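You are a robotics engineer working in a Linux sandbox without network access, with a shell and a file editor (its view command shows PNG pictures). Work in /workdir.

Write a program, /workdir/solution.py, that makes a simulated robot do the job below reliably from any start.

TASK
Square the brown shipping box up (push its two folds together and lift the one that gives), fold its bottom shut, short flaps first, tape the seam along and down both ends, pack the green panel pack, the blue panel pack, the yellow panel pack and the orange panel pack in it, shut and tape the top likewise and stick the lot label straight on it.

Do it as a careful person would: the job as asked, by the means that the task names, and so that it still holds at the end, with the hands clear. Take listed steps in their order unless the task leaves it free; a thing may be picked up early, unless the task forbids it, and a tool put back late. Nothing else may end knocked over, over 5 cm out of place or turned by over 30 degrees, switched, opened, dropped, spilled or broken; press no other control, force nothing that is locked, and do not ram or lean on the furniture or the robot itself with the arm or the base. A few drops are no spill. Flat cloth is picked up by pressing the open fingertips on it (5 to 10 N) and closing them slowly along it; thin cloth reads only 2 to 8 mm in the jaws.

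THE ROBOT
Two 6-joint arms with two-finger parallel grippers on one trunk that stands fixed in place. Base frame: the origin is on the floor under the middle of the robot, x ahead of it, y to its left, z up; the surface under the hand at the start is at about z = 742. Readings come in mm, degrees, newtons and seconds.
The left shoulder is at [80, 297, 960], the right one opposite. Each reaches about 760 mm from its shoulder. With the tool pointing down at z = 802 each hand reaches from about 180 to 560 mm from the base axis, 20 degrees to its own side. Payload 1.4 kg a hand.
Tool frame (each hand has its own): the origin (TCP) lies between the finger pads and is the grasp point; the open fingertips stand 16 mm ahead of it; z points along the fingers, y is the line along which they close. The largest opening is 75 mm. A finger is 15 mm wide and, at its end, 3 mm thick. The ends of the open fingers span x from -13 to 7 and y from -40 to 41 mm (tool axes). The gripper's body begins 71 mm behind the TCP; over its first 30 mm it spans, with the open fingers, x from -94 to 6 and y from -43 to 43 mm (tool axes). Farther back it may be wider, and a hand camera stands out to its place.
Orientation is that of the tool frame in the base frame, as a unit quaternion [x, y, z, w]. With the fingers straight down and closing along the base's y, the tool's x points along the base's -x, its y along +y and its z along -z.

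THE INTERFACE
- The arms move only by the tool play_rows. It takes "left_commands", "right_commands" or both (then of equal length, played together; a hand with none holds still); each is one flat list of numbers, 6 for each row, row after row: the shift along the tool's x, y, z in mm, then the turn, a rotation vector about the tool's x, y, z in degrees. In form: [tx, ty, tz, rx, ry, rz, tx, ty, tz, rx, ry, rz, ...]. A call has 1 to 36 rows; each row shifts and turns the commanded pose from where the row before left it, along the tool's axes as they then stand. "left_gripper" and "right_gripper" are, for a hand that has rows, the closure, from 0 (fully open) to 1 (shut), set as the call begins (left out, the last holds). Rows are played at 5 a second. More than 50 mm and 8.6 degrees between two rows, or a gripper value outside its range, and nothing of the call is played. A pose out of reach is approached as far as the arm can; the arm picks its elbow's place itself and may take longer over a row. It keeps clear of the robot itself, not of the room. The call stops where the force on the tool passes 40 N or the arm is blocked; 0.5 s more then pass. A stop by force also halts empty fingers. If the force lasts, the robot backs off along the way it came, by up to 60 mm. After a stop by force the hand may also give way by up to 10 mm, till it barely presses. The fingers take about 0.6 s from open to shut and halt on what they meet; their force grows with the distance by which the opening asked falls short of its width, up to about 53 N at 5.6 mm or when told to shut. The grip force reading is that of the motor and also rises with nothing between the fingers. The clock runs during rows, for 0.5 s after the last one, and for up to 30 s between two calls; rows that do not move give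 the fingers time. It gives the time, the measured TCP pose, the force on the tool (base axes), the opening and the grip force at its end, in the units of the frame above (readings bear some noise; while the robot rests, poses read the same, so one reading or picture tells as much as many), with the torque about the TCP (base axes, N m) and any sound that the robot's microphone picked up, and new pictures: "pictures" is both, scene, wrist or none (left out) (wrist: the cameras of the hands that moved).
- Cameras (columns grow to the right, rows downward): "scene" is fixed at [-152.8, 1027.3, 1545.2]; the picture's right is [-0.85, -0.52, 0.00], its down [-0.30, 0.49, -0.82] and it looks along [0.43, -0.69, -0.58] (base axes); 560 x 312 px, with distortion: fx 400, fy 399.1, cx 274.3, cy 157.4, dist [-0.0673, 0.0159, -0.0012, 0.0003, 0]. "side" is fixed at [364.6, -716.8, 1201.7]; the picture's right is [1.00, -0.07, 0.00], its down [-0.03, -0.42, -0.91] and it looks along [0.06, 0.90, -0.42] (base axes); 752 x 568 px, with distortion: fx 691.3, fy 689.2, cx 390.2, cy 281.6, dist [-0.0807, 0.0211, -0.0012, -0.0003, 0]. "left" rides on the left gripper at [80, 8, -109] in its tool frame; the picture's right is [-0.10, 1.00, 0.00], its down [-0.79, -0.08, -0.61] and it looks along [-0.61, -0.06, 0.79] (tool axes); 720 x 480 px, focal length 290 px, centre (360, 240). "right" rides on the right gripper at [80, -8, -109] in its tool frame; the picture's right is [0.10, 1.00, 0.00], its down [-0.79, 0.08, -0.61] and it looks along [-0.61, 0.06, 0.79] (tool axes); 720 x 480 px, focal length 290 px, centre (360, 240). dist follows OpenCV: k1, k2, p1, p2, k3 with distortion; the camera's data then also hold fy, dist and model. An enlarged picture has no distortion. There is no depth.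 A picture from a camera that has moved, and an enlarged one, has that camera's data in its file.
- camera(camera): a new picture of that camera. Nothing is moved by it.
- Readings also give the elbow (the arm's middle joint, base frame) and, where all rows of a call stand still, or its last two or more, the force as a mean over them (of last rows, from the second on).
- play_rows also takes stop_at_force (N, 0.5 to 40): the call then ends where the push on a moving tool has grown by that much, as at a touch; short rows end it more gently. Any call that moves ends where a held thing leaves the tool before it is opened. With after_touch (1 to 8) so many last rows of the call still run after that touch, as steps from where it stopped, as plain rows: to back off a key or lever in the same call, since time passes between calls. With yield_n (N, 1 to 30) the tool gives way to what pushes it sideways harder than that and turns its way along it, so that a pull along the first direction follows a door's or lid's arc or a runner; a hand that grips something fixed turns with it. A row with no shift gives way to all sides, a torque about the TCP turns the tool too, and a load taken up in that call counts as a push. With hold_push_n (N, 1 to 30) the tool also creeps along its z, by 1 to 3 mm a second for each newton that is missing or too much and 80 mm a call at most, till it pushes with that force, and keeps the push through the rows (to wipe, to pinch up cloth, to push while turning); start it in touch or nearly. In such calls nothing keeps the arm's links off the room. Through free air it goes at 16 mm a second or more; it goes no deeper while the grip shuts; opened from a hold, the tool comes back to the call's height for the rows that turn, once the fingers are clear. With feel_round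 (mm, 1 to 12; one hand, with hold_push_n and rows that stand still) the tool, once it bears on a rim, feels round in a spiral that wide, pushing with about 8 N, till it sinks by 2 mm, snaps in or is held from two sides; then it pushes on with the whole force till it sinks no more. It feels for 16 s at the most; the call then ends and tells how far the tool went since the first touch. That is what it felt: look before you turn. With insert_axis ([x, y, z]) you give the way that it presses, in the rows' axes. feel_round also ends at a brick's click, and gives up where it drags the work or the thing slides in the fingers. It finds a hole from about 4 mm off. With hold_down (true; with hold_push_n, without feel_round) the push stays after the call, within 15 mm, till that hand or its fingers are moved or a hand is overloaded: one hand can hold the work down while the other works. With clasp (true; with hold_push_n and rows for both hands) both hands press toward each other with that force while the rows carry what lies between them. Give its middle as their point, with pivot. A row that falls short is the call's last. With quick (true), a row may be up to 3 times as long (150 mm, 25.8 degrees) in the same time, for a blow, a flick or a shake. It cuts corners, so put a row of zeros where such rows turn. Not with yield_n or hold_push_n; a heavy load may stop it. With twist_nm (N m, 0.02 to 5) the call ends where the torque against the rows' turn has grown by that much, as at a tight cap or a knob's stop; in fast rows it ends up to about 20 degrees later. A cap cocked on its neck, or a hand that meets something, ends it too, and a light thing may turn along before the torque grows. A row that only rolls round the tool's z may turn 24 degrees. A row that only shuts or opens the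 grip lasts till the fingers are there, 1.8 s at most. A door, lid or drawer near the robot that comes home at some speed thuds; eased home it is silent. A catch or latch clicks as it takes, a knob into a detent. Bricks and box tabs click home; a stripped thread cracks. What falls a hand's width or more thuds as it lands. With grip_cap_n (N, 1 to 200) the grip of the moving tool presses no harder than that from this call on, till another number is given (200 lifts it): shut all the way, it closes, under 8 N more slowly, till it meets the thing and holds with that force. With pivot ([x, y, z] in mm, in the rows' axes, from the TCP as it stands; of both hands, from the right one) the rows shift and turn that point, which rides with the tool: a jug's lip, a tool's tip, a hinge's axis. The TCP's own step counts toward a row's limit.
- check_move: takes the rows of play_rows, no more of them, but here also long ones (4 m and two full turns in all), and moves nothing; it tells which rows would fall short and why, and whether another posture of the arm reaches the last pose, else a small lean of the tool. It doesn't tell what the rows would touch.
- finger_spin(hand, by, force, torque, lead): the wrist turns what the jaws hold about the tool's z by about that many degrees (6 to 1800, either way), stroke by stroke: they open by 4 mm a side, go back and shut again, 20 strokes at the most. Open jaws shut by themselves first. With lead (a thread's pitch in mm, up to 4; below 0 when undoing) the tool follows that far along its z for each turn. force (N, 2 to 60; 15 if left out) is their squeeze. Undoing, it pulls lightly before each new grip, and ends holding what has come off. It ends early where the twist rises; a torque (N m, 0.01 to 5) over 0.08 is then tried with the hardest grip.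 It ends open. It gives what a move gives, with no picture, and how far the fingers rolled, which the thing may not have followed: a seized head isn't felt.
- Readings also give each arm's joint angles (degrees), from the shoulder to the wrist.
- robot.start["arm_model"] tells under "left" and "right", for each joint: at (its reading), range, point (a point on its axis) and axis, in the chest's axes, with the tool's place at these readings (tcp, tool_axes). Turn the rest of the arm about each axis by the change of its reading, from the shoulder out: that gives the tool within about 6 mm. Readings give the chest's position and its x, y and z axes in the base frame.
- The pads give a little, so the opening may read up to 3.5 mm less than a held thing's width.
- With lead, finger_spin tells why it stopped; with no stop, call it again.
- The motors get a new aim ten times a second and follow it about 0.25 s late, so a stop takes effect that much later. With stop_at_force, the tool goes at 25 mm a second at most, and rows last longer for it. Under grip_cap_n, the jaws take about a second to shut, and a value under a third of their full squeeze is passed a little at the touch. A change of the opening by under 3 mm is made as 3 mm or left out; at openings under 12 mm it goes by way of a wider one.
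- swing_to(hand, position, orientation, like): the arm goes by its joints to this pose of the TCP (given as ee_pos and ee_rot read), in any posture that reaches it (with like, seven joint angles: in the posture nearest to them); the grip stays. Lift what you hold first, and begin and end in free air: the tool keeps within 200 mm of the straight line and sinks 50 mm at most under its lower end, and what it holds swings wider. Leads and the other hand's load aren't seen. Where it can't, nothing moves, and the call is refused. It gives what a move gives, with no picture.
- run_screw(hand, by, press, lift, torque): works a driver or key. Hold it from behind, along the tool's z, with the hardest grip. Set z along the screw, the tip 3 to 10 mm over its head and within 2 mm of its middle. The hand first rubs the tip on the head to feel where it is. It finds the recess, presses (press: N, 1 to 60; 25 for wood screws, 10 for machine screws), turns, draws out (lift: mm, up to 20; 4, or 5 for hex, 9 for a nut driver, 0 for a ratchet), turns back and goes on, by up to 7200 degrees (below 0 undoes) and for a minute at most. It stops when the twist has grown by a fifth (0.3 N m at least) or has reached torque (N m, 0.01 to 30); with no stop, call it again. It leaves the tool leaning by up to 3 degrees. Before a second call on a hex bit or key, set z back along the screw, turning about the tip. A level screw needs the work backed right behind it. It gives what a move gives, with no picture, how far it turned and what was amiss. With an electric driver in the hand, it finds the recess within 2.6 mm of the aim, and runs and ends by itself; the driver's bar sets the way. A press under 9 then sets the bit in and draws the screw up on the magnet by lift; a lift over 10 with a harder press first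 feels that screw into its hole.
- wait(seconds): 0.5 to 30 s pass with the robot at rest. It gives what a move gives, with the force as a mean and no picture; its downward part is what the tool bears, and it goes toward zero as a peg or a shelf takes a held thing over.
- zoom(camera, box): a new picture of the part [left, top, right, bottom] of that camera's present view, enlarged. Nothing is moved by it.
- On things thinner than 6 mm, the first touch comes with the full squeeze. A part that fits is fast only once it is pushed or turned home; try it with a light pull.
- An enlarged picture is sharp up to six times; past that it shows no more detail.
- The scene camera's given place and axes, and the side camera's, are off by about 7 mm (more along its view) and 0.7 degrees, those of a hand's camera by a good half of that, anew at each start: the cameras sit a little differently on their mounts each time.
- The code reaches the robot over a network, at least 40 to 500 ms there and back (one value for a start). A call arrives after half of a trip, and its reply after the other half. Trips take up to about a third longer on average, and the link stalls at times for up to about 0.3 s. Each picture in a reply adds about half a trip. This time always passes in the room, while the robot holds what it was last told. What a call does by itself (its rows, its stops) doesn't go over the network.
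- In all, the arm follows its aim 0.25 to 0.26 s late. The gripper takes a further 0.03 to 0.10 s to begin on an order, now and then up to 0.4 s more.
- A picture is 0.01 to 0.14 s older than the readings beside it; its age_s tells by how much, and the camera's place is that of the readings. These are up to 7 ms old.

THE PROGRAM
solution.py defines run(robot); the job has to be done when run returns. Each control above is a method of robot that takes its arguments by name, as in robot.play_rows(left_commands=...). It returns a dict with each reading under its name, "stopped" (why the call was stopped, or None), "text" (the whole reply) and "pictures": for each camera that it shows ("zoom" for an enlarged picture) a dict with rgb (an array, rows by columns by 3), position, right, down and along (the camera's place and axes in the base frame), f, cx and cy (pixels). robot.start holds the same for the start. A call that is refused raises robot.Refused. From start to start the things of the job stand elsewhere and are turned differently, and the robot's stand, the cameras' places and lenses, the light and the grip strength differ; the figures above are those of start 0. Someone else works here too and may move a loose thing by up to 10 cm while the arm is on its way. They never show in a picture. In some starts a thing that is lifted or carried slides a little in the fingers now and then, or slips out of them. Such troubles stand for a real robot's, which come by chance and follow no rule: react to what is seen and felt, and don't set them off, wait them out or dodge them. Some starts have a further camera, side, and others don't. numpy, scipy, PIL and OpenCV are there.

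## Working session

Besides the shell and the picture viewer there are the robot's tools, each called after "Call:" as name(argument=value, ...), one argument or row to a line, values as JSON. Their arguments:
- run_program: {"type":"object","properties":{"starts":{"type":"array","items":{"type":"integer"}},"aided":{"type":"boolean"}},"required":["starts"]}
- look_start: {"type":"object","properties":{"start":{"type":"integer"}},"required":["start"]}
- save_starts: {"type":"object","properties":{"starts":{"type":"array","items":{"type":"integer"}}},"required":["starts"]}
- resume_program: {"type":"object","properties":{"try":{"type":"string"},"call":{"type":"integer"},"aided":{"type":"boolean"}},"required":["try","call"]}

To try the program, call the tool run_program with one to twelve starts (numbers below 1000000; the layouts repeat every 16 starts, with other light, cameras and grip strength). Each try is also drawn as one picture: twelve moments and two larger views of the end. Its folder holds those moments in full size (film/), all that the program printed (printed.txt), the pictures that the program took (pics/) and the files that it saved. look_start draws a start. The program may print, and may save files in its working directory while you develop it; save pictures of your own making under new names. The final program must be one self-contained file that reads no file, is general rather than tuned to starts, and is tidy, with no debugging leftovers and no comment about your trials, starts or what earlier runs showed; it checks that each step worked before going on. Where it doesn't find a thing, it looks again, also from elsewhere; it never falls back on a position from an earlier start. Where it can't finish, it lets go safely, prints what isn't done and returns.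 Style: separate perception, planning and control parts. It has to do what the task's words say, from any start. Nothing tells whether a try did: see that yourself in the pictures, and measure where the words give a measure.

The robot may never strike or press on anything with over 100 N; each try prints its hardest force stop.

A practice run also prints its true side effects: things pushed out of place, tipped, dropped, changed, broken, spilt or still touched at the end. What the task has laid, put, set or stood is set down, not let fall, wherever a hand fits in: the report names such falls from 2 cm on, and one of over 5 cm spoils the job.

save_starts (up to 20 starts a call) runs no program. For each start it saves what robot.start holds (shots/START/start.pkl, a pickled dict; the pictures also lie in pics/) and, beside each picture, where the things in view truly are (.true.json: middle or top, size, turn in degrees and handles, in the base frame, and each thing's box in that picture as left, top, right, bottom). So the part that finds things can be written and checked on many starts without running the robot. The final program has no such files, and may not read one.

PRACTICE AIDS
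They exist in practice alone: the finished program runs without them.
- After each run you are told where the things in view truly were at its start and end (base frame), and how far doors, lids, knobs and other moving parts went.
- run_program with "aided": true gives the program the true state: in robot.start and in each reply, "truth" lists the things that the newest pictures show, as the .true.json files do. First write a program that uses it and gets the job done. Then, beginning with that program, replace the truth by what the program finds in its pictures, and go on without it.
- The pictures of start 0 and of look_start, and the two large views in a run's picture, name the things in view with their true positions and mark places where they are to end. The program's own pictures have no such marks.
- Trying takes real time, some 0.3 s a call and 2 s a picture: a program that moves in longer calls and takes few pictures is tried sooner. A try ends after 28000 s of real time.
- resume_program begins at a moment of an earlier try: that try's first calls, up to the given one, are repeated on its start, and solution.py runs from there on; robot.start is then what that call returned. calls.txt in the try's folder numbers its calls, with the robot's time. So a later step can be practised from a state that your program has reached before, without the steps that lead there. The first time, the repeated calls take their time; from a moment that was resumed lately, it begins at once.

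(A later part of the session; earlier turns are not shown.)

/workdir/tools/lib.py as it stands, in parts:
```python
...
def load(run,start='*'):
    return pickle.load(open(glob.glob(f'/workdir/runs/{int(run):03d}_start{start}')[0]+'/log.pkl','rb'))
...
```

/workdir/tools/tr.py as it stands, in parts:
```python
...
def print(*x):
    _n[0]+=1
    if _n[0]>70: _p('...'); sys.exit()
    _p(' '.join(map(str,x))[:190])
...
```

```bash
cd /workdir && cat src/80_worker.py src/90_job.py
```

```text
# ======================================================================================
# Control: looking, picking up and setting down
# ======================================================================================

ATTEMPTS = 6


class Worker:
    """The robot's basic skills."""

    def __init__(self, robot):
        self.rig, self.scene = Rig(robot), Scene()
        self.plan = Planner(self.rig.arms, self.scene)

    def persist(self, action, *arguments):
        """Does something, backing off and starting anew after each setback."""
        for attempt in range(ATTEMPTS):
            try:
                if attempt:
                    self.recover()
                return action(*arguments)
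            except Setback as setback:
                if attempt == ATTEMPTS - 1:
                    raise
                print('Trying again: %s.' % setback)

    def recover(self):
        """Takes the hands off whatever they touch, and sets a pack or the gun back where it was taken from."""
        rig, paths = self.rig, {}
        for hand in HANDS:
            tool = rig.tool(hand)
            ways = [tool.moved(EZ * up - tool.R[:, 2] * back) for up, back in ((15, 35), (35, 10), (0, 35), (0, 15), (0, 0))]
            motions = [Motion(hand, [way], rig.opening(hand), rig.loads[hand]) for way in ways]
            paths[hand] = [tool] + self.plan.choose(motions, self.plan.space(spheres=rig.spheres(OTHER[hand])))[0].steps
        rig.follow(paths, step=10)
        for hand, load in rig.loads.items():
            if load and load.thing.name in MOVABLE:
                if rig.opening(hand) < 12:
                    rig.loads[hand] = None
                else:
                    self.set_down(hand, load.thing.source)

    def go(self, hand, goal, opening=None, then=()):
        """Takes a hand to a pose; the other hand first makes way for that and for the waypoints that follow."""
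        rig, other = self.rig, OTHER[hand]
        there = self.plan.swept([Motion(hand, [goal, *then], WIDEST, rig.loads[hand])])
        pressing = rig.last[other] and rig.last[other].push.any()
        if not pressing and not rig.loads[other] and apart(there, rig.spheres(other)) < (30 if then else 5):
            rig.travel(other, self.rest_pose(other), self.scene.blocks())
        rig.travel(hand, goal, self.scene.blocks(), opening)

    def rest_pose(self, hand):
        return self.rig.arms[hand].pose_at(vec(*SURVEY_POSTURES[0]))

    def perform(self, motions, step=10):
        """Brings both hands to the box and leads them through their motions together."""
        for motion in motions:
            self.go(motion.hand, motion.steps[0], motion.opening)
        self.confirm_box()
        self.rig.follow({motion.hand: motion.steps[1:] for motion in motions}, step=step)

    # ---- looking

    def look_around(self, aside=0, ahead=0):
        """Views of the whole table from both hands, turned aside and pitched ahead by these angles."""
        rig, views = self.rig, []
        for posture in np.array(SURVEY_POSTURES, float) - (aside, 0, 0, ahead, 0, aside):
            for hand in HANDS:
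                pose = rig.arms[hand].forward(posture)
                space = self.plan.space(spheres=rig.spheres(OTHER[hand]))
                if not rig.loads[hand] and self.plan.rate(Motion(hand, [pose], WIDEST), space=space) > -30 \
                        and space.clearance(rig.body(hand, WIDEST), posture) > 10:
                    rig.travel(hand, rig.arms[hand].pose_at(posture), self.scene.blocks(), WIDEST)
                    views += rig.look(hand)
        return views

    def note(self, name, views):
        """Updates a thing's place from these views; gives the thing if they show it."""
        found = recognise(self.scene[name], views, self.scene) if views else None
        if not found:
            return None
        thing, sighting = found
        thing.joints = sighting.joints
        return self.scene.put(thing, at_height(sighting.pose, thing.z))

    def find(self, name, views=()):
        """Finds a thing in these views, or else by looking around from several places."""
        thing, further = self.note(name, views), []
        for angles in ((0, 0), (25, 0), (10, 22)):
            if not thing:
                further += self.look_around(*angles)
                thing = self.note(name, further)
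        if not thing:
            raise Setback('the %s is not to be seen' % title(name))
        return thing

    def face(self, hand, point, bearing, *standoff):
        """Points a hand's camera at a place."""
        space = self.plan.space(spheres=self.rig.spheres(OTHER[hand]))
        self.go(hand, self.plan.viewpoint(hand, point, bearing, space, *standoff), WIDEST)

    def watch_box(self, bearings=(-60, 60)):
        """Views of the box from each free hand."""
        middle = self.scene['box'].blocks()[0].pose.p
        hands = [hand for hand in HANDS if not self.rig.loads[hand]]
        for hand in hands:
            self.face(hand, middle, bearings[HANDS.index(hand)])
        return self.rig.look(*hands)

    def see_box(self, form=None, pose=None):
        """Looks at the box, which is expected to have this form and pose."""
        self.scene.put(form or self.scene['box'], pose or self.scene['box'].pose)
        return self.find('box', self.watch_box())

    def confirm_box(self):
        """A last look from where the hands are, to make sure that the box and the things round it are where they expect them."""
        box, views = self.scene['box'], self.rig.look(*HANDS)
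        sighting = fit_shape(Shape(box.shape.layers, box.joints, box.shape.spreads), views, box.pose, tolerance=7)
        if sighting.share < .5 or sighting.sound() and moved_much(box.pose, sighting.pose, 18, 8):
            self.note('box', views)
            raise Setback('the box has moved')
        if self.keep_track(views):
            raise Setback('something has been moved')

    def keep_track(self, views):
        """Notes the packs and the gun where these views show them shifted; tells whether any is."""
        things = [thing for name, thing in self.scene.items() if name in MOVABLE and thing.pose]
        places = [(thing, moved_to(thing, views, self.scene)) for thing in things]
        return any([self.scene.put(thing, place) for thing, place in places if place])

    # ---- picking up and setting down

    def locate(self, name):
        return self.scene[name] if self.scene[name].pose else self.find(name)

    def take(self, hand, name, choose_grip, force=None):
        """Grips a thing where a last look from above finds it, and lifts it."""
        rig, thing, (opening, usual_force) = self.rig, self.locate(name), HANDLING[name]
        for _ in range(ATTEMPTS):
            grip, expected = choose_grip(thing), thing.pose
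            above = self.plan.hover(hand, expected @ grip, (75, 55))
            self.go(hand, above, opening)
            views = rig.look(hand)
            thing = self.find(name, views)
            if not self.keep_track(views) and not moved_much(expected, thing.pose) and not moved_much(above, rig.target(hand)):
                break
        else:
            raise Setback('the %s does not stay put' % title(name))
        tool = thing.pose @ grip
        self.plan.missed.append(tool)
        rig.move(hand, withdrawn(tool, 38), step=12, openings={hand: self.plan.opening(hand, thing, tool)})
        rig.settle(hand)
        rig.shift(hand, tool.p - withdrawn(tool, 38).p, step=9)
        rig.settle(hand, goal=tool)
        rig.grip(hand, 0, 5, grip_cap_n=force or usual_force)
        if abs(rig.opening(hand) - thing.size[1]) > 8 or rig.tool(hand).gap(tool)[0] > 10:
            rig.grip(hand, opening, grip_cap_n=200)
            rig.move(hand, above)
            raise Setback('the grip on the %s missed' % title(name))
        self.plan.missed.pop()
        rig.loads[hand] = Load(thing, grip if name in PACK_COLOURS else squared(grip))
        thing.source, thing.pose = thing.pose, None
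        self.check_load(hand)
        rig.move(hand, withdrawn(tool, 55), step=9)

    def check_load(self, hand):
        """Notes how the held thing lies between the fingers; tells whether it is seen to sit properly."""
        rig, load = self.rig, self.rig.loads[hand]
        grip = seen_grip(load.thing, load.grip, *rig.look(hand))
        rig.loads[hand] = Load(load.thing, grip or load.grip)
        return bool(grip)

    def release(self, hand, opening):
        self.rig.last[hand], self.rig.loads[hand] = Step(self.rig.target(hand)), None
        self.rig.shift(hand, 0 * EZ)
        self.rig.grip(hand, opening, grip_cap_n=200)

    def set_down(self, hand, place):
        """Sets the held thing down on the table."""
        rig, thing = self.rig, self.rig.loads[hand].thing
        self.go(hand, self.plan.hover(hand, place @ rig.loads[hand].grip, (55,) if thing.name in PACK_COLOURS else (110, 80, 55)))
        self.check_load(hand)
        tool = place @ rig.loads[hand].grip
        rig.move(hand, tool.moved(EZ * 40), tool.moved(EZ * 8), step=10)
        rig.move(hand, tool.moved(-EZ), step=4)
        return self.let_lie(hand, thing, place)

    def let_lie(self, hand, thing, place):
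        """Lets go of a thing that has come down at this place, and sees where it lies."""
        self.release(hand, HANDLING[thing.name][0])
        self.scene.put(thing, place)
        self.rig.move(hand, withdrawn(self.rig.target(hand), 56), step=15)
        return self.find(thing.name, self.rig.look(hand))


# ======================================================================================
# Control: the job
# ======================================================================================


class Job(Worker):
    """The steps of the job; each one looks before it acts and checks what it has done."""

    def __init__(self, robot):
        super().__init__(robot)
        self.spot = self.room = self.gun_home = self.label_place = None
        self.packed, self.tape_unchecked = [], False

    def steps(self):
        return [('look the table over', self.survey), ('square the box up', self.square), ('stand it bottom up', self.stand_up),
                ('fold the bottom shut', self.fold_bottom), ('tape the bottom', partial(self.tape, self.fold_bottom)),
                ('turn the box upright', self.flip),
                *[('pack the %s panel pack' % colour, partial(self.pack, colour)) for colour in PACK_COLOURS],
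                ('fold the top shut', self.fold_top), ('tape the top', partial(self.tape, self.fold_top)),
                ('put the tape gun back', self.return_gun),
                ('lay the lot label on', self.lay_label), ('press it down', self.press_label), ('take the hands clear', self.finish)]

    # ---- getting ready

    def calibrate(self):
        """Measures both arms' errors by viewing the still scene from many postures; gives the scene's points."""
        rig, postures = self.rig, np.array(CALIBRATION_POSTURES, float)
        for hand in sorted(HANDS, key=lambda hand: -SIDE[hand] * rig.tool(hand).p[1]):
            rig.arms[hand].errors[:] = 0
            rig.travel(hand, rig.arms[hand].forward(postures[0]), self.scene.blocks(), WIDEST)
        views = []
        for posture in postures:
            rig.sweep({hand: [posture] for hand in HANDS})
            views += rig.look(*HANDS)
        points, sound = calibrate_arms(rig.arms, views)
        if not sound:
            raise Setback('the arms could not be calibrated')
        return points

    def survey(self):
        self.scene.fixed = FURNITURE + [find_card(self.calibrate()), NOT_YET_SEEN[1]]
        views = self.look_around()
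        for name in self.scene:
            self.note(name, views)
        error = height_error(self.scene, views)
        for arm in self.rig.arms.values():
            arm.errors[8] -= error
        for view in views:
            view.place()
        for name in self.scene:
            self.find(name, views)
        self.scene.fixed, self.scene.table = self.scene.fixed[:-1], find_table(views)
        self.spot, self.room = self.plan.work_spot()
        self.gun_home = self.scene['tape gun'].pose

    def hand_for(self, colour):
        return 'left' if self.locate(colour).pose.p[1] > self.spot.p[1] else 'right'

    def take_pack(self, hand, colour, tilts):
        self.take(hand, colour, lambda thing: need(*self.plan.pack_grip(thing, hand, tilts), 'grip the %s' % title(colour), -10))

    def free_pack(self, hand, colour):
        """Pushes a pack away from whatever keeps the fingers from closing round it."""
        goal, motion = self.plan.freeing(self.scene[colour], hand)
        self.go(hand, motion.steps[0], 0)
        self.rig.move(hand, *motion.steps[1:], step=8)
        self.scene[colour].pose = goal
        self.face(hand, goal.p, heading(outward(hand, goal.p)), 230, 62)
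        self.find(colour, self.rig.look(hand))

    def move_pack(self, colour, room):
        """Sets a pack down out of the way, where it is easy to pick up."""
        hand = self.hand_for(colour)
        if self.plan.pack_grip(self.scene[colour], hand, ANY_TILT)[1] < -8:
            self.free_pack(hand, colour)
        self.take_pack(hand, colour, ANY_TILT)
        load = self.rig.loads[hand]
        grips = [load.grip, Pose(load.grip.p, axes(-EZ, load.grip.R[:, 0] * EX))]
        self.set_down(hand, self.plan.parking(load.thing, hand, grips, room, range(0, 360, 45)))

    def make_room(self, room):
        for name in self.plan.in_the_way(room):
            self.persist(self.turn_gun if name == 'tape gun' else partial(self.move_pack, name), np.vstack([room, self.room]))

    # ---- squaring the box up

    def square(self):
        """Opens the flat box and works its corners till they stay square."""
        box = self.see_box(sleeve(self.scene['box'].joints[0]))
        for height in (-1, -2.3, .2, -1.6, -.4, -3, -1, -2, 0):
            box, shift = self.lay_sleeve_out(box)
            if box.joints[0] < 5:
                self.part_folds(box.pose, height)
                box = self.see_box(sleeve(12))
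            else:
                self.raise_fold(box.pose, box.joints[0], shift)
                box = self.see_box(sleeve(88), box.pose @ Pose(EX * shift))
            if box.joints[0] > 82:
                return
        raise Failure('the box does not open')

    def lay_sleeve_out(self, box):
        """Draws the flat box to where both hands reach its folds, and clears the room round it."""
        for may_drag in (True, True, False):
            goal, shift, room = self.plan.squaring_plan(box.pose, self.spot, may_drag and box.joints[0] < 5)
            self.make_room(room)
            if goal is box.pose:
                return box, shift
            self.perform([Motion(hand, dragging_path(box.pose, goal, hand)) for hand in HANDS], 7)
            box = self.see_box(pose=goal)

    def part_folds(self, flat, height):
        """Pushes the folds together, harder and harder, and lifts the right one; that takes a push right on its crease."""
< truncated lines 309-438 >
...     for hand in hands:
                lag = -rig.overshoot(hand)
                angles[hand], forces[hand] = aims[hand] - lag, forces[hand] + lag / 7
            if max(angles[hand] - aims[hand] for hand in hands) > 30 or max(forces.values()) > 13:
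                break
            if min(angles.values()) > 75:
                rig.follow({hand: [at(hand, 90, forces[hand] + 1)] for hand in hands}, step=8, rest=2)
                return True
        rig.follow({hand: [at(hand, min(aims[hand], 45), radius=80), at(hand, 0, radius=110)] for hand in hands}, step=12)
        return False

    def let_flaps_go(self, box):
        self.rig.follow({hand: [long_flap(box, hand, a, max(0, a - 48) / 7) for a in range(90, 29, -10)]
                         + [long_flap(box, hand, 30, 0, 95, 70)] for hand in HANDS}, step=10)
        if self.see_box(standing_box(box.p[2], 80, 48)).joints[3:].min() < 35:
            raise Setback('a long flap has not stayed folded')

    def start_short_flaps(self, box):
        """Bends both short flaps in far enough that they stay between the long ones and brace the open box."""
        at = partial(short_flap_start, box)
        for hand in HANDS:
            self.go(hand, at(hand, -12, 0, 100), PAD_OPENING)
        self.confirm_box()
        self.rig.follow({hand: [at(hand, a, np.clip(a / 5, 0, 3.3)) for a in range(-12, 70, 9)]
                         + [at(hand, 50), at(hand, 20), at(hand, 10, 0, 95)] for hand in HANDS}, step=8)

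    def fold_bottom(self):
        box = self.box_on_spot()
        if not any(long_flap_angles(box).values()):
            if box.joints[1:3].min() < 25:
                self.start_short_flaps(box.pose)
            for hand in HANDS:
                self.go(hand, short_flap(box.pose, hand, 10, 100), 0)
            self.rig.follow({hand: [short_flap(box.pose, hand, 25)] for hand in HANDS}, step=14)
            self.crease(box.pose, HANDS, 60)
            box = self.see_box(standing_box(UPTURNED_RIM, 85, 0))
        if not self.fold_long(box, HANDS):
            raise Setback('the long flaps are blocked')
        self.let_flaps_go(box.pose)

    def fold_top(self):
        """The packs leave room to crease the right short flap only; the left one is held down till a long flap covers it."""
        rig, box = self.rig, self.box_on_spot()
        at = {'left': partial(short_flap, box.pose, 'left', aside=28), 'right': partial(short_flap, box.pose, 'right')}
        short_first = not any(long_flap_angles(box).values())
        if short_first:
            for hand in HANDS:
                self.go(hand, at[hand](-30, 55), 0)
            self.confirm_box()
            rig.follow({hand: [at[hand](a, force=np.clip(a / 5, 0, 4.5)) for a in range(-10, 91, 10)] for hand in HANDS}, step=10)
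            rig.move('left', at['left'](96, 40, 5, 19), at['left'](96, 40, 14, 19), step=8)
            self.crease(box.pose, ['right'], 100)
            rig.move('left', at['left'](96, 40, 0, 25), at['left'](96, 60, 0, 30), at['left'](96, 60, 19, 30), step=8)
        if not self.fold_long(box, ['right']):
            raise Setback('the near flap is blocked')
        rig.move('right', *[long_flap(box.pose, 'right', 90, force, 38, 17) for force in (8, 19)], step=8)
        if short_first:
            rig.move('left', at['left'](90, 60, 0, 30), at['left'](60, 80, 0, 30), at['left'](10, 110), step=12)
        if not self.fold_long(box, ['left']):
            raise Setback('the far flap is blocked')
        self.let_flaps_go(box.pose)

    # ---- packing

    def pack(self, colour):
        x, y, layer = PACK_SLOTS[len(self.packed)]
        slot = x, y, MAT_Z + 2 * BOARD + (self.packed[-2].size[2] if layer else 0)
        if self.scene[colour].pose or not self.lies_in_box(colour, slot):
            if not self.lies_in_box(colour, slot, self.put_in(colour, slot)):
                raise Setback('the %s is not seen in the box' % title(colour))
        self.packed.append(self.scene.pop(colour))

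    def lies_in_box(self, colour, slot, views=()):
        """Whether these views, or else a look straight down, show a pack in the box."""
        box, top = self.scene['box'].pose, slot[2] + self.scene[colour].size[2]
        if not shows_pack(views, colour, box, top):
            self.face('right', box.p, box.yaw + 150, 270, 78)
            views = self.rig.look('right')
        return shows_pack(views, colour, box, top)

    def put_in(self, colour, slot):
        """Sets a pack down in its slot; gives a view of it from above."""
        rig, hand = self.rig, self.hand_for(colour)
        if self.plan.pack_grip(self.scene[colour], hand, UPRIGHT)[1] < 0:
            self.move_pack(colour, self.room)
        self.take_pack(hand, colour, UPRIGHT)
        box = self.see_box().pose

        def way_in():
            self.check_load(hand)
            return need(*self.plan.packing(box, hand, rig.loads[hand], slot), 'reach into the box').steps
        entry, *inside = way_in()
        self.go(hand, entry, then=inside)
        *way, low, standing = way_in()
        rig.move(hand, *way, step=12)
        rig.settle(hand)
        rig.move(hand, low, step=9)
        rig.move(hand, standing, step=4)
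        if rig.tool(hand).p[2] - standing.pose.p[2] > 15:
            rig.move(hand, *way[::-1], step=12)
            raise Setback('the %s does not go down' % title(colour))
        self.release(hand, rig.opening(hand) + 9)
        rig.move(hand, *way[::-1], step=15)
        return rig.look(hand)

    # ---- taping

    def lift_gun(self, *places):
        """Takes the gun in a grip that can lay it at these places."""
        self.take('right', 'tape gun', lambda gun: need(*self.plan.carry_grip(gun, *places), 'grip the tape gun', -8))
        load = self.rig.loads['right']
        return load if overturned(load.thing) else self.check_gun()

    def turn_gun(self, room):
        """Lays the gun out of the way, turned so that the wrist can take it in its working grip, or else put it right side up."""
        load = self.lift_gun()
        grips, bearings = ([TAIL_GRIP, *righting_path()[1::3]], (120, 135, 150)) if overturned(load.thing) else ([WORK_GRIP], (76, 90, 104))
        self.set_down('right', self.plan.parking(load.thing, 'right', [load.grip, *grips], room, (*bearings, *np.negative(bearings))))

    def upright_gun(self):
        """Finds the gun; if it has fallen plate up, it is first swung over by its tail in a loose grip."""
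        if overturned(self.locate('tape gun')):
            self.turn_gun(self.room)
            self.take('right', 'tape gun', lambda gun: TAIL_GRIP, 10)
            load = self.rig.loads['right']
            load.centre, path = 0 * EZ, [load.thing.source @ pose for pose in righting_path()]
            self.rig.move('right', *path, step=12)
            self.let_lie('right', tape_gun(), at_height(path[-1] @ Pose(R=turn(EZ, 180)) @ TAIL_GRIP.inv(), GUN_Z))
        if overturned(self.scene['tape gun']):
            raise Setback('the tape gun still lies plate up')
        return self.scene['tape gun']

    def tape(self, fold_again):
        if not self.tape_unchecked:
            if self.box_on_spot().joints[3:].min() < 30:
                self.turn_box(self.spot.yaw, 8)
                fold_again()
            self.turn_box(TAPING_YAW, 7)
            gun = self.take_gun_to_work()
            self.lay_tape(self.see_box().pose)
            self.tape_unchecked = True
            self.set_down('right', gun.source)
        self.locate('tape gun')
        holds, self.tape_unchecked = self.tape_holds(), False
        if not holds:
            raise Setback('the tape does not run all along the seam and down both ends')

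    def tape_holds(self):
        yaw = self.scene['box'].pose.yaw
        views = self.watch_box((yaw - 10, yaw + 140))
        box = self.find('box', views)
        self.face('right', box.pose @ (HALF_LENGTH, 0, -28), box.pose.yaw + 160, 230, 40)
        return box.joints[3:].min() > 78 and not (tape_contrasts(box.pose, views + self.rig.look('right')) < TAPE_CONTRAST).any()

    def take_gun_to_work(self):
        gun = self.upright_gun()
        if self.plan.gripping(gun, gun.pose, 'right', WORK_GRIP) < 3:
            self.persist(self.turn_gun, self.room)
            self.upright_gun()
        self.take('right', 'tape gun', lambda gun: WORK_GRIP)
        self.rig.shift('right', EZ * (GUN_LIFT - 55), step=15)
        return self.check_gun().thing

    def check_gun(self):
        if not self.check_load('right'):
            raise Setback('the tape gun has slid in the fingers')
        return self.rig.loads['right']

    def lay_tape(self, box):
        """Rolls tape up the right end, along the seam and down the left end, while the left hand holds the flaps and the box."""
        rig = self.rig
        steady = need(*self.plan.steadying(box, rig.loads['right']), 'hold the box for taping').steps
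        self.go('right', taping_strokes(box, rig.loads['right'].grip)['ready'][0])
        self.check_gun()
        self.go('left', seam_hold(box, 80), WIDEST)
        rig.move('left', seam_hold(box, 45), seam_hold(box, 30, 11), seam_hold(box, 0, 11), step=8, rest=2)
        self.scene.put(standing_box(box.p[2], 90, 90, 10), box)
        strokes = taping_strokes(box, self.check_gun().grip)
        self.roll_on(strokes['up'])
        self.roll_on(strokes['over'])
        rig.move('left', seam_hold(box), seam_hold(box, 30), step=12)
        self.go('left', steady[0], 0)
        rig.move('left', *steady[1:], step=8)
        rig.move('right', *strokes['along'], step=8)
        self.roll_on(strokes['down'] + strokes['cut'])
        rig.move('left', *steady[1::-1], step=12)
        rig.travel('left', self.rest_pose('left'), self.scene.blocks())
        rig.move('right', *strokes['off'], step=14)

    def roll_on(self, stroke):
        """Presses the roller on where the stroke begins to press, and shifts the rest to where the surface is felt to be."""
        rig = self.rig
        pressed = next(k for k, step in enumerate(stroke) if step.push.any()) + 2
        rig.move('right', *stroke[:pressed], step=8)
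        beyond = rig.overshoot('right')
        if beyond > 20:
            raise Setback('the roller finds nothing to press on')
        felt = unit(stroke[pressed].push) * np.clip(beyond, -5, 8)
        rig.move('right', *[step.moved(felt) for step in stroke[pressed:]], step=8)

    def return_gun(self):
        gun = self.upright_gun()
        if moved_much(self.gun_home, gun.pose, 15, 8):
            if self.plan.carry_grip(gun, self.gun_home)[1] < -8:
                self.turn_gun(self.room)
            self.lift_gun(self.gun_home)
            if moved_much(self.gun_home, self.set_down('right', self.gun_home).pose, 25, 12):
                raise Setback('the tape gun does not lie where it lay')

    # ---- labelling

    def lay_label(self):
        if self.label_place:
            return
        rig, box = self.rig, self.see_box().pose
        if not rig.loads['left']:
            self.peel_label(box)
        for _ in range(2):
            place, pitch = need(*self.plan.label_place(box, rig.loads['left'].grip), 'lay the label on')
            over, *lowering = label_lowering(place, pitch)
            self.square_label(over)
        self.hand_label_over(place, [pose @ rig.loads['left'].grip for pose in lowering])

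    def peel_label(self, box):
        rig, where = self.rig, self.scene['lot label'].pose.p
        self.face('left', where, heading(outward('left', where)), 230, 62)
        label = self.find('lot label', rig.look('left'))
        bearing, way, tilt = need(*self.plan.label_pinch(label, box), 'take the label')
        ready, pinch, *off = peeling_path(label.pose, label_grip(bearing, way, tilt))
        self.go('left', ready, LABEL_OPENING)
        rig.settle('left')
        rig.move('left', pinch, step=8)
        rig.settle('left')
        rig.grip('left', 0)
        rig.move('left', *off, step=6)
        rig.loads['left'] = Load(label, label_grip(bearing, way))

    def square_label(self, over):
        """Brings the label to this pose over its place, as the right camera sees it from above."""
        rig, label, grip = self.rig, self.scene['lot label'], self.rig.loads['left'].grip
        self.go('left', over @ grip)
        self.face('right', over.p, over.yaw - 130, 220, 72)
        twist = label_twist(label, rig.look('right'), rig.tool('left') @ grip.inv())
        rig.loads['left'] = twist and Load(label, twist.inv() @ grip)
        if not twist:
            raise Setback('the label is not in the fingers')
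        rig.move('left', over @ rig.loads['left'].grip, step=8)
        rig.settle('left')

    def hand_label_over(self, place, lowering):
        """Lays the label down, and lets go of it while a right fingertip holds it on the box."""
        rig = self.rig
        rig.move('left', *lowering, step=5)
        rig.loads['left'], self.label_place = None, place
        try:
            dab = label_dab(place, self.come_to_dab(), 25)
            rig.move('right', *dab[1:4], step=8)
        finally:
            rig.grip('left', 8)
        near, *farther = label_leaving(lowering[-1])
        rig.move('left', near, step=4)
        rig.move('left', *farther, step=10)
        rig.move('right', *dab[4:], step=8)

    def come_to_dab(self):
        R = need(*self.plan.dabbing(self.label_place, self.rig.spheres('left')), 'press the label on', -15)
        self.go('right', label_dab(self.label_place, R, 25)[0], 0)
        return R

    def press_label(self):
        self.go('left', self.rest_pose('left'))
        R = self.come_to_dab()
        self.rig.move('right', *[step for y in (25, 0, -30) for step in label_dab(self.label_place, R, y)], step=8)
        views = self.watch_box()
        stuck = fit_shape(self.scene['lot label'].shape, views, self.label_place)
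        if not stuck.sound() or abs(wrap(stuck.pose.yaw - self.find('box', views).pose.yaw, 90)) > 8:
            raise Failure('the label does not lie straight on the box')

    def finish(self):
        for hand in HANDS:
            self.go(hand, self.rest_pose(hand))

    def give_up(self):
        """Sets down what the hands hold and takes them out of the way."""
        self.recover()
        if self.rig.loads['left']:
            self.go('left', (self.scene['lot label'].pose @ self.rig.loads['left'].grip).moved(EZ * 15))
            self.release('left', LABEL_OPENING)
        self.finish()


def run(robot):
    job = Job(robot)
    steps = job.steps()
    try:
        while steps:
            job.persist(steps[0][1])
            steps.pop(0)
    except Failure as failure:
        print('Stopped because %s. Not done: %s.' % (failure, '; '.join(name for name, _ in steps)))
        try:
            job.persist(job.give_up)
        except Failure as failure:
            print('The hands could not be cleared because %s.' % failure)
```

```bash
cd /workdir && cat tools/tr.py; ls runs | tail -14; python3 tools/tr.py 110 203 -t yellow,gun | wc; cat runs/110_start203/printed.txt | tail -30 | cut -c1-200
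```

```text
#!/usr/bin/env python3
# tr.py RUN START [from [to]] [-a] [-t name,name]: trace of a run (RUN 0 = dry); default only calls with news
import sys,glob,pickle,numpy as np
a=[x for x in sys.argv[1:]]; allc='-a' in a; names=[]
if '-t' in a: i=a.index('-t'); names=a[i+1].split(','); del a[i:i+2]
hands='-h' in a
a=[x for x in a if x[0]!='-']
d=glob.glob(('/tmp/dry' if int(a[0])==0 else '/workdir/runs')+f'/{int(a[0]):03d}_start{a[1]}')[0]; L=pickle.load(open(d+'/log.pkl','rb'))
def num(x,end=0):
    if x[0]!='@': return int(x)
    return next((e['n'] for e in L if any(s.startswith(f'STEP {int(x[1:])+end} ') for s in e['say'])),9999)
lo=num(a[2]) if len(a)>2 else 0; hi=num(a[3],1) if len(a)>3 else 9999
def box(T):
    if 'box' not in T: return ''
    g=lambda n:'%.0f'%T['box '+n]['now'] if 'box '+n in T else '?'
    b=T['box']; o='box(%.0f,%.0f,%.0f)y%.0f t%.0f'%(*b['centre'],b['yaw'],b['tilt'])
    if 'box back wall' in T and b['tilt']>45: o='mid(%.0f,%.0f,%.0f)y%.0f t%.0f'%(*(np.add(b['centre'],T['box back wall']['centre'])/2),b['yaw'],b['tilt'])
    return o+' w'+g('right wall')+' B'+'/'.join(g(s+' bottom flap') for s in('left','right','front','back'))+' T'+'/'.join(g(s+' top flap') for s in('left','right','front','back'))
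def thing(T,n): return ' '.join('%s(%.0f,%.0f,%.0f)y%.0f t%.0f'%(n,*(t.get('handles') or [t['centre']])[0],t['yaw'],t['tilt']) for k,t in T.items() if n in k and 'yaw' in t and 'centre' in t)
last=None
_p=print; _n=[0]
def print(*x):
    _n[0]+=1
    if _n[0]>70: _p('...'); sys.exit()
    _p(' '.join(map(str,x))[:190])
for e in L:
    if not lo<=e['n']<=hi: continue
    st=' '.join(box(e['truth']) if n=='box' else thing(e['truth'],n) for n in names or ['box'])
    snd=[f'{k}:{str(v)[:70]}' for k,v in e.items() if 'sound' in k or 'reach' in k or k=='stopped' and v]
    say=[s for s in e['say'] if allc or not s.startswith('need look')]
    if allc or st!=last or snd or say or e.get('cpu',0)>8:
        h=' '.join('%s%s F%s w%s'%(k[0],np.round(e[k+'_ee_pos']).astype(int).tolist(),np.round(e[k+'_force']).astype(int).tolist(),e[k+'_width']) for k in('left','right') if k+'_commands' in e['args']).replace(', ',',') if hands else ''
        print(e['n'],'%.0fs'%e.get('time',0),'>'.join(e['where'][-3:]),''.join(k[0].upper() for k in e['args'] if 'commands' in k),'cpu%.0f'%e['cpu'] if e.get('cpu',0)>2 else '',h,st if st!=last else '',*snd)
        if say: print('      ',' | '.join(s.replace('overshoot ','ov ') for s in say)) if len(say)<3 else [print('      ',s) for s in say]
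    last=st
108_start188
109_start188
110_start192
110_start193
110_start194
110_start195
110_start196
110_start197
110_start198
110_start199
110_start200
110_start201
110_start202
110_start203
     71     567    3898
[119] Trying again: something has been moved.
[368] Trying again: the yellow panel pack is not to be seen.
[444] Trying again: the yellow panel pack is not to be seen.
[520] Trying again: the yellow panel pack is not to be seen.
[596] Trying again: the yellow panel pack is not to be seen.
[672] Trying again: the yellow panel pack is not to be seen.
[748] Trying again: the yellow panel pack is not to be seen.
[928] Trying again: the yellow panel pack is not to be seen.
[1004] Trying again: the yellow panel pack is not to be seen.
[1080] Trying again: the yellow panel pack is not to be seen.
[1156] Trying again: the yellow panel pack is not to be seen.
[1232] Trying again: the yellow panel pack is not to be seen.
[1308] EXC step 8 Setback('the yellow panel pack is not to be seen')
[1308] ['pack:2446', 'put_in:2463', 'take_pack:2195', 'take:2084', 'find:2034']
```

```bash
cd /workdir && python3 tools/tr.py 110 203 39 300 -t yellow,gun | grep -v "see box" | tail -50 | cut -c1-170; ls runs/110_start203 runs/110_start203/film
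```

```text
       conf [469.4  51.  743.7] -88.0 [0.9] share 1.0 doubt 0.99
67 154s square>part_folds>feel_height R   
       ov right -2.79
73 164s square>part_folds LR   
       ov left 1.58 | ov right 3.13
74 169s square>part_folds LR   
       ov left 2.17 | ov right -8.72
75 171s square>part_folds LR   
       ov left 3.43 | ov right 14.19
82 185s square>see_box>watch_box    
86 192s square>raise_fold>confirm_box    
       conf [468.2  53.9 744.8] -88.7 [19.1] share 1.0 doubt 1.67
90 204s square>raise_fold LR   
       overshoot left -2.84
       overshoot left -2.84
       overshoot left -2.84
98 229s square>see_box>watch_box    
102 232s stand_up>see_box>watch_box    
106 247s move_box>perform>confirm_box    
       conf [477.4   5.7 742.6] -87.2 [85.6] share 0.86 doubt 2.27
111 265s stand_up>see_box>watch_box    
115 268s box_on_spot>see_box>watch_box    
119 274s fold_bottom>start_short_flaps>confirm_box    
       conf [396.2 -39.5 918.3] -96.3 [ 1.2 -5.8 -5.4  2.3 -2.7] share 1.0 doubt 0.47 | PRINT Trying again: something has been moved.
124 282s box_on_spot>see_box>watch_box    
128 288s fold_bottom>start_short_flaps>confirm_box    
       conf [396.4 -39.9 918.6] -96.3 [ 1.1 -4.8 -4.3  2.3 -2.2] share 1.0 doubt 0.56
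139 323s fold_bottom>see_box>watch_box    
143 333s fold_bottom>fold_long LR   
       ov left 4.02 | ov right 4.93
144 335s fold_bottom>fold_long LR   
       ov left -9.47 | ov right -6.87
145 336s fold_bottom>fold_long LR   
       ov left -5.27 | ov right -8.51
146 337s fold_bottom>fold_long LR   
       ov left -0.98 | ov right -6.6
147 338s fold_bottom>fold_long LR   
       ov left 0.24 | ov right -3.47
148 339s fold_bottom>fold_long LR   
       ov left 5.73 | ov right -2.88
149 341s fold_bottom>fold_long LR   
       ov left 3.58 | ov right 6.1
150 342s fold_bottom>fold_long LR   
       ov left 2.3 | ov right 1.35
151 344s fold_bottom>fold_long LR   
       ov left -0.88 | ov right -2.91
157 356s let_flaps_go>see_box>watch_box    
161 360s box_on_spot>see_box>watch_box    
167 372s turn_box>perform>confirm_box    
...
runs/110_start203:
calls.txt
film
film.png
log.pkl
pics
printed.txt
solution.py

runs/110_start203/film:
00_0s.png
01_1634s.png
02_1723s.png
03_1789s.png
04_1827s.png
05_1846s.png
06_1875s.png
07_1897s.png
08_1913s.png
09_1929s.png
10_1940s.png
11_1946s.png
```

```bash
cd /workdir && sed -n 108,246p src/90_job.py
```

```text
                return box, shift
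            self.perform([Motion(hand, dragging_path(box.pose, goal, hand)) for hand in HANDS], 7)
            box = self.see_box(pose=goal)

    def part_folds(self, flat, height):
        """Pushes the folds together, harder and harder, and lifts the right one; that takes a push right on its crease."""
        rig = self.rig
        for hand, step in fold_pinch(flat, 2, 0, 12).items():
            self.go(hand, step.moved(EZ * 30), 0)
        self.confirm_box()
        height += self.feel_height(flat)

        def pinch(*how):
            left, right = fold_pinch(flat, *how).values()
            return {'left': [left], 'right': [right.moved(EZ * height)]}

        def closing():
            return sum(rig.overshoot(hand) for hand in HANDS)
        rig.follow(pinch(2, 0, 12), step=7)
        rig.settle('right', .7)
        for force in (1, 5):
            rig.follow(pinch(2, force), step=4)
        slack = closing()
        for force in (8, 11, 14, 17, 20) if slack < 18 else ():
            rig.follow(pinch(30, force), step=4)
            if closing() > np.clip(slack, -4, 8) - 7:
                rig.follow(together([fold_raising(flat, angle, fold_lift) for angle in (50, 62)]), step=7)
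                break
        rig.follow(together([fold_pinch(flat, 30, 2), fold_pinch(flat, 12, 0, 12)]), step=8)
        rig.follow({hand: [rig.target(hand).moved(EZ * 40)] for hand in HANDS})

    def feel_height(self, flat):
        """How much higher than expected the right fingertip finds the flat box's top."""
        rig = self.rig
        top = [fold_lift(flat @ Pose((-165, 0, 4.5 + above)), 2, -EZ * force) for above, force in ((20, 0), (0, 0), (0, 4))]
        rig.move('right', top[0])
        rig.move('right', *top[1:], step=6, rest=1)
        error = np.clip(-rig.overshoot('right'), -6, 6)
        rig.move('right', top[0], fold_pinch(flat, 2, 0, 12)['right'].moved(EZ * 25))
        return error

    def raise_fold(self, flat, angle, shift):
        """Raises the right fold and bends the corners past square, so that they spring back to it."""
        strokes = squaring_strokes(flat, shift, angle)
        for hand, opening in zip(HANDS, (0, HOOK_OPENING)):
            self.go(hand, strokes['ready'][hand][0], opening)
        self.confirm_box()
        for name, stroke in strokes.items():
            self.rig.follow(stroke, step=14 if name == 'leave' else 8, rest=4 * (name == 'bend'))
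            if name == 'shift' and not self.finish_shift(stroke):
                self.rig.follow({hand: (strokes['ready'][hand] + strokes['raise'][hand])[::-1] for hand in HANDS}, step=8)
                break

    def finish_shift(self, stroke):
        """Repeats the shift with the left fingertip higher if that is caught, as on the mat's edge; tells whether it got there."""
        rig, (left, right) = self.rig, stroke.values()
        for lift in (15, 24):
            if rig.overshoot('left') < -20:
                rig.follow({'left': left[:1] + [step.moved(EZ * lift) for step in left], 'right': right[:1] + right}, step=8)
        return rig.overshoot('left') > -25

    def stand_up(self):
        tube = self.see_box()
        if self.plan.both(self.plan.roll, tube.pose, self.spot, *MOVABLE)[1] < -8:
            goal = self.plan.rolling_start(tube.pose, self.spot)
            self.move_box(self.plan.align, goal, 'turn the sleeve')
            self.see_box(pose=goal)
        self.move_box(self.plan.roll, self.spot, 'stand the box up')
        standing = standing_box(UPTURNED_RIM, spread=6, variants=[partial(sleeve, 88)])
        if self.see_box(standing, at_height(self.spot, UPTURNED_RIM)) is not standing:
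            raise Setback('the box has not stood up')
        self.scene.put(standing_box(UPTURNED_RIM), standing.pose)

    def move_box(self, way, goal, what):
        motions = need(*self.plan.both(way, self.scene['box'].pose, goal, *MOVABLE), what, -8)
        self.make_room(np.vstack([self.plan.swept(motions), self.room]))
        self.perform(motions)

    def turn_box(self, yaw, tolerance):
        """Turns the standing box on the spot with a fingertip at each of two opposite corners."""
        for _ in range(ATTEMPTS):
            box = self.scene['box'].pose
            if abs(wrap(yaw - box.yaw)) < tolerance:
                return
            across = level((yaw + box.yaw) / 2 + 90)
            goal = flat_pose(box.p + across * np.clip((self.spot.p - box.p) @ across, -15, 15), yaw)
            motions, score = self.plan.both(self.plan.spin, box, goal)
            if score < 8:
                motions, score = max((motions, score), self.plan.both(self.plan.spin, box, flat_pose(box.p, yaw), ends=True),
                                     key=lambda plan: plan[1])
            self.perform(need(motions, score, 'turn the box'))
            self.see_box(pose=goal)

    def slide_box_back(self):
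        self.turn_box(facing_robot(*self.scene['box'].pose.p[:2]).yaw, 8)
        self.move_box(self.plan.shove, self.spot, 'slide the box back')
        return self.see_box(pose=at_height(self.spot, self.scene['box'].z))

    def box_on_spot(self):
        """Looks at the standing box, and slides it back to the work spot if it has strayed."""
        box = self.see_box()
        return self.slide_box_back() if at_height(self.spot, box.z).gap(box.pose)[0] > 45 else box

    def flip(self):
        self.turn_box(facing_robot(*self.see_box().pose.p[:2]).yaw, 4)
        if self.plan.both(self.plan.flip, self.scene['box'].pose, self.spot, *MOVABLE)[1] < 0:
            self.slide_box_back()
        self.move_box(self.plan.flip, self.spot, 'turn the box over')
        box = self.see_box(standing_box(UPRIGHT_RIM), at_height(self.spot, UPRIGHT_RIM)).pose
        if shows_taped_top(self.rig.look(*HANDS), at_height(box, UPTURNED_RIM)):
            self.scene.put(standing_box(UPTURNED_RIM, 90, 90), at_height(box, UPTURNED_RIM))
            raise Setback('the box has not turned over')

    # ---- folding flaps

    def crease(self, box, hands, start):
        """Bends short flaps from this angle far down into the box, so that they spring back to about level."""
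        rig = self.rig
        rig.follow({hand: [short_flap(box, hand, a, force=4.5) for a in [*range(start, 161, 10), 166]] for hand in hands}, step=10, rest=3)
        rig.follow({hand: [short_flap(box, hand, a) for a in range(156, 55, -10)]
                    + [short_flap(box, hand, 55, 60), short_flap(box, hand, 10, 100)] for hand in hands}, step=14)

    def fold_long(self, box, hands):
        """Folds long flaps down, the near one ahead, pressing as hard as each crease asks; tells whether they went."""
        rig, at = self.rig, partial(long_flap, box.pose)
        angles = {hand: long_flap_angles(box)[hand] for hand in hands}
        before = {hand: max(angle - 18, -10) for hand, angle in angles.items()}
        forces = dict.fromkeys(hands, 5.5)
        for hand in hands:
            self.go(hand, at(hand, before[hand], 0, 95), FLAP_OPENING[hand])
        rig.follow({hand: [at(hand, before[hand])] for hand in hands}, step=10)
        for _ in range(20):
            limits = {'left': angles.get('right', 90) / 1.3 if angles.get('right', 90) < 80 else 90, 'right': angles.get('left', 90) * 1.3}
            aims = {hand: min(angles[hand] + 13, limits[hand] + 13, 90) for hand in hands}
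            rig.follow({hand: [at(hand, aims[hand], forces[hand])] for hand in hands}, step=8)
            for hand in hands:
                lag = -rig.overshoot(hand)
                angles[hand], forces[hand] = aims[hand] - lag, forces[hand] + lag / 7
            if max(angles[hand] - aims[hand] for hand in hands) > 30 or max(forces.values()) > 13:
```

```bash
cd /workdir && cat tools/lib.py; cat > /tmp/a.py <<'E'
exec(open('tools/lib.py').read())
import pickle
L=pickle.load(open('runs/110_start203/log.pkl','rb'))
last=None
for e in L[:400]:
    T=e['truth']
    s=' '.join('%s(%.0f,%.0f,%.0f)y%.0f t%.0f'%(k[:6],*(t.get('handles') or [t['centre']])[0],t['yaw'],t['tilt']) for k,t in T.items() if ('yellow' in k or k=='red tape gun') and 'centre' in t)
    ys=[x for x in e['say'] if 'yellow' in x or 'STEP' in x]
    if s!=last or ys: print(e['n'],'%.0f'%e.get('time',0),'>'.join(e['where'][-3:]),s,ys[:2])
    last=s
E
python3 /tmp/a.py | cut -c1-230 | head -50
```

```text
# offline helpers: exec the src modules, load logs, build Views
import glob,pickle,sys,os,json,time
for _f in sorted(glob.glob('/workdir/src/*.py')): exec(compile(open(_f).read(),_f,'exec'))
np.set_printoptions(precision=1, suppress=True, linewidth=200)
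from PIL import Image
def load(run,start='*'):
    return pickle.load(open(glob.glob(f'/workdir/runs/{int(run):03d}_start{start}')[0]+'/log.pkl','rb'))
def arms_of(errors):
    arms={h:Arm(h) for h in HANDS}
    for h in HANDS: arms[h].errors=np.array(errors[h],float)
    return arms
def views_of(log,arms=None):
    """{call: View} for hand pictures and their zooms"""
    arms=arms or arms_of(log[-1]['errors']); out={}; last=None
    for k,e in enumerate(log):
        if 'left_joint angles' in e: last=e
        elif last is None: last=e['read']
        for c,p in (e.get('pictures') or {}).items():
            h=c if c in HANDS else None
            if c=='zoom':
                h=[h for h in HANDS if np.linalg.norm(np.array(p['position'])-last[h+'_ee_pos'])<150]; h=h[0] if h else None
            if h: out[(e.get('n',k),c)]=View(p,arms[h],np.array(last[h+'_joint angles'])[[0,1,3,4,5,6]],last[h+'_width'])
    for a in arms.values():
        g=[v.rgb[400:450,200:500].mean((0,1)) for (n,c),v in out.items() if v.arm is a and c!='zoom']
        if g: a.grey=np.mean(g,0)
    return out
def ortho(view,frame,xr,yr,res=.5):
    xs=np.arange(*xr,res); ys=np.arange(yr[1],yr[0],-res); X,Y=np.meshgrid(xs,ys)
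    px,d=view.project(frame@np.stack([X,Y,0*X],-1)); px[d<5]=-10
    return cv2.remap(view.rgb,px.astype(np.float32),None,cv2.INTER_LINEAR)
def grid(img,xr,yr,res=.5,step=20):
    img=img.copy()
    for x in range(int(np.ceil(xr[0]/step))*step,int(xr[1]),step):
        c=int((x-xr[0])/res); img[::3,c]=(0,255,255); cv2.putText(img,str(x),(c+1,10),0,.33,(255,255,0))
    for y in range(int(np.ceil(yr[0]/step))*step,int(yr[1]),step):
        r=int((yr[1]-y)/res)-1; img[r,::3]=(0,255,255); cv2.putText(img,str(y),(0,r-1),0,.33,(255,255,0))
    return img
def sheet(imgs,cols,out='/workdir/view/m.png',w=None):
    if w: imgs=[cv2.resize(i,(w,int(i.shape[0]*w/i.shape[1])),interpolation=cv2.INTER_AREA) for i in imgs]
    imgs=[np.dstack([i]*3) if i.ndim==2 else i for i in imgs]
    H=max(i.shape[0] for i in imgs); W=max(i.shape[1] for i in imgs); rows=-(-len(imgs)//cols)
    M=np.zeros((H*rows,W*cols,3),np.uint8)
    for k,i in enumerate(imgs): M[H*(k//cols):H*(k//cols)+i.shape[0],W*(k%cols):W*(k%cols)+i.shape[1]]=i
    Image.fromarray(M).save(out)
def triangulate(pairs):
    A=np.zeros((3,3)); b=np.zeros(3)
    for v,px in pairs:
        d=v.rays(px); P=np.eye(3)-np.outer(d,d); A+=P; b+=P@v.pose.p
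    p=np.linalg.solve(A,b); return p,[round(float(np.linalg.norm(v.project(p)[0]-px)),1) for v,px in pairs]
def draw(view,shape,s,img=None,col=(255,0,255)):
    img=view.rgb.copy() if img is None else img
    for parts in shape.layers(*s.joints).values():
        for p in parts:
            px,d=view.project(s.pose@p)
            if d.min()>10: cv2.polylines(img,[cv2.convexHull(np.round(px*8).astype(np.int32))],True,col,1,cv2.LINE_AA,3)
    return img
MC=dict(table=(0,70,40),neutral=(110,110,110),green=(0,255,0),card=(200,160,110),red=(255,0,0),orange=(255,128,0),yellow=(255,255,0),blue=(0,80,255),white=(255,255,255))
def classes(v):
    im=np.zeros_like(v.rgb)
    for k,c in MC.items(): im[v.masks[k]>0]=c
    im[v.clear==0]//=3; return im
import io,zlib
class Spy: pass
def thaw(b,reading=None):
    class U(pickle.Unpickler):
        def persistent_load(s,n): return reading if n=='<reading>' else None if n[0]=='<' else globals()[n]
    return U(io.BytesIO(zlib.decompress(b))).load()
def entry(log,n): return [e for e in log if e['n']==n][0] if n>=0 else log[n]
def job_at(log,n): e=entry(log,n); return thaw(e['job'],e)
def pics(log,lo=0,hi=9999,arms=None):
    """new-style log -> list of Views (with .n, .truth)"""
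    arms=arms or job_at(log,-1).rig.arms; out=[]
    for e in log:
        for v in e['views'] if lo<=e['n']<=hi else ():
            out.append(View(dict(v['picture'],rgb=cv2.imdecode(v['picture']['rgb'],1)),arms[v['hand']],v['q'],v['opening'],v['torques'],v['screens'].astype(float))); out[-1].n=e['n']; out[-1].truth=e['truth']
    return out
def tagged(v,img=None):
    img=(v.rgb if img is None else img).copy(); cv2.putText(img,'%d %s'%(v.n,v.arm.hand[0]),(5,470),0,1,(255,255,0),2); return img
0 0 __init__ yellow(414,-270,761)y-153 t2 red ta(506,-487,769)y22 t0 ['STEP 0 look the table over']
38 78 survey>look_around>look yellow(414,-270,761)y-153 t2 red ta(506,-487,769)y22 t0 ['see yellow [ 414.2 -270.6  777. ] 26.4 [] share 1.0 doubt 0.54', 'see yellow [ 414.6 -271.   781.6] 26.4 [] share 0.99 doubt 0.55']
98 229 square>see_box>watch_box yellow(414,-270,761)y-153 t2 red ta(506,-487,769)y22 t0 ['STEP 2 stand it bottom up']
111 265 stand_up>see_box>watch_box yellow(414,-270,761)y-153 t2 red ta(506,-487,769)y22 t0 ['STEP 3 fold the bottom shut']
157 356 let_flaps_go>see_box>watch_box yellow(414,-270,761)y-153 t2 red ta(506,-487,769)y22 t0 ['STEP 4 tape the bottom']
184 405 lift_gun>take>grip yellow(414,-270,761)y-153 t2 red ta(505,-487,769)y22 t0 []
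187 408 turn_gun>lift_gun>take yellow(414,-270,761)y-153 t2 red ta(504,-488,821)y23 t1 []
190 412 set_down>go>travel yellow(414,-270,761)y-153 t2 red ta(466,-538,872)y45 t1 []
193 416 take_gun_to_work>turn_gun>set_down yellow(414,-270,761)y-153 t2 red ta(466,-538,776)y45 t1 []
194 418 take_gun_to_work>turn_gun>set_down yellow(414,-270,761)y-153 t2 red ta(465,-537,771)y45 t1 []
195 419 let_lie>release>shift yellow(414,-270,761)y-153 t2 red ta(465,-537,771)y46 t1 []
196 421 let_lie>release>grip yellow(414,-270,761)y-153 t2 red ta(465,-538,769)y46 t0 []
207 438 take_gun_to_work>take>grip yellow(414,-270,761)y-153 t2 red ta(466,-538,769)y46 t0 []
210 442 tape>take_gun_to_work>take yellow(414,-270,761)y-153 t2 red ta(465,-538,820)y46 t0 []
211 444 tape>take_gun_to_work>shift yellow(414,-270,761)y-153 t2 red ta(466,-538,910)y46 t0 []
217 457 lay_tape>go>travel yellow(414,-270,761)y-153 t2 red ta(537,-194,1098)y124 t92 []
224 469 tape>lay_tape>roll_on yellow(414,-270,761)y-153 t2 red ta(517,-175,1097)y125 t92 []
225 472 tape>lay_tape>roll_on yellow(414,-270,761)y-153 t2 red ta(514,-175,1127)y124 t91 []
226 476 tape>lay_tape>roll_on yellow(414,-270,761)y-153 t2 red ta(494,-153,1162)y118 t92 []
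227 479 tape>lay_tape>roll_on yellow(414,-270,761)y-153 t2 red ta(450,-106,1166)y110 t92 []
228 482 tape>lay_tape yellow(414,-270,761)y-153 t2 red ta(450,-106,1165)y112 t91 []
229 484 lay_tape>go>travel yellow(414,-270,761)y-153 t2 red ta(450,-106,1165)y113 t91 []
231 496 tape>lay_tape yellow(414,-270,761)y-153 t2 red ta(242,107,1140)y-43 t92 []
232 499 tape>lay_tape yellow(414,-270,761)y-153 t2 red ta(227,121,1136)y-43 t92 []
233 503 tape>lay_tape>roll_on yellow(414,-270,761)y-153 t2 red ta(188,164,1086)y-45 t92 []
234 508 tape>lay_tape>roll_on yellow(414,-270,761)y-153 t2 red ta(200,153,1087)y-42 t92 []
237 517 tape>lay_tape yellow(414,-270,761)y-153 t2 red ta(199,155,1170)y-43 t92 []
238 525 set_down>go>travel yellow(414,-270,761)y-153 t2 red ta(590,-391,965)y92 t35 []
239 528 set_down>go>travel yellow(414,-270,761)y-153 t2 red ta(467,-538,880)y46 t1 []
240 529 set_down>check_load>look yellow(414,-270,761)y-153 t2 red ta(466,-538,879)y46 t1 []
242 533 tape>set_down yellow(414,-270,761)y-153 t2 red ta(466,-540,780)y46 t1 []
243 534 tape>set_down yellow(414,-270,761)y-153 t2 red ta(468,-540,772)y46 t1 []
244 535 let_lie>release>shift yellow(414,-270,761)y-153 t2 red ta(467,-540,771)y46 t1 []
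245 537 let_lie>release>grip yellow(414,-270,761)y-153 t2 red ta(467,-540,769)y46 t0 []
255 553 tape>tape_holds yellow(414,-270,761)y-153 t2 red ta(467,-540,769)y46 t0 ['STEP 5 turn the box upright']
270 586 turn_box>see_box>watch_box yellow(414,-270,761)y-153 t2 red ta(467,-540,769)y46 t0 ['need grip the yellow panel pack 20.0']
273 591 move_pack>take_pack>take yellow(414,-270,761)y-153 t2 red ta(467,-540,769)y46 t0 ['see yellow [ 414.4 -271.4  781.1] 26.8 [] share 1.0 doubt 1.2', 'need grip the yellow panel pack 20.0']
276 594 move_pack>take_pack>take yellow(414,-270,761)y-153 t2 red ta(467,-540,769)y46 t0 ['see yellow [ 414.1 -271.4  781. ] 26.5 [] share 1.0 doubt 1.2']
286 609 move_pack>take_pack>take yellow(413,-270,814)y-153 t2 red ta(467,-540,769)y46 t0 ['need put the yellow panel pack aside 20.0']
287 614 set_down>go>travel yellow(418,-598,813)y-174 t2 red ta(467,-540,769)y46 t0 []
290 618 make_room>move_pack>set_down yellow(419,-601,794)y-174 t5 red ta(465,-542,763)y46 t6 []
291 619 make_room>move_pack>set_down yellow(419,-602,794)y-174 t5 red ta(465,-542,763)y46 t6 []
292 620 let_lie>release>shift yellow(419,-602,793)y-174 t5 red ta(465,-542,763)y46 t6 []
293 621 let_lie>release>grip yellow(414,-603,786)y-174 t40 red ta(466,-542,764)y46 t6 []
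294 623 move_pack>set_down>let_lie yellow(413,-599,818)y-174 t46 red ta(468,-541,769)y46 t0 []
296 624 move_pack>set_down>let_lie yellow(413,-599,818)y-174 t46 red ta(468,-541,769)y46 t0 ['see yellow NOT FOUND']
300 632 find>look_around>travel yellow(395,-587,785)y-146 t55 red ta(468,-540,769)y46 t0 []
320 651 let_lie>find>look_around yellow(395,-587,785)y-146 t55 red ta(468,-540,769)y46 t0 ['see yellow NOT FOUND']
344 680 let_lie>find>look_around yellow(395,-587,785)y-146 t55 red ta(468,-540,769)y46 t0 ['see yellow NOT FOUND']
368 710 let_lie>find>look_around yellow(395,-587,785)y-146 t55 red ta(468,-540,769)y46 t0 ['see yellow NOT FOUND', 'PRINT Trying again: the yellow panel pack is not to be seen.']
```

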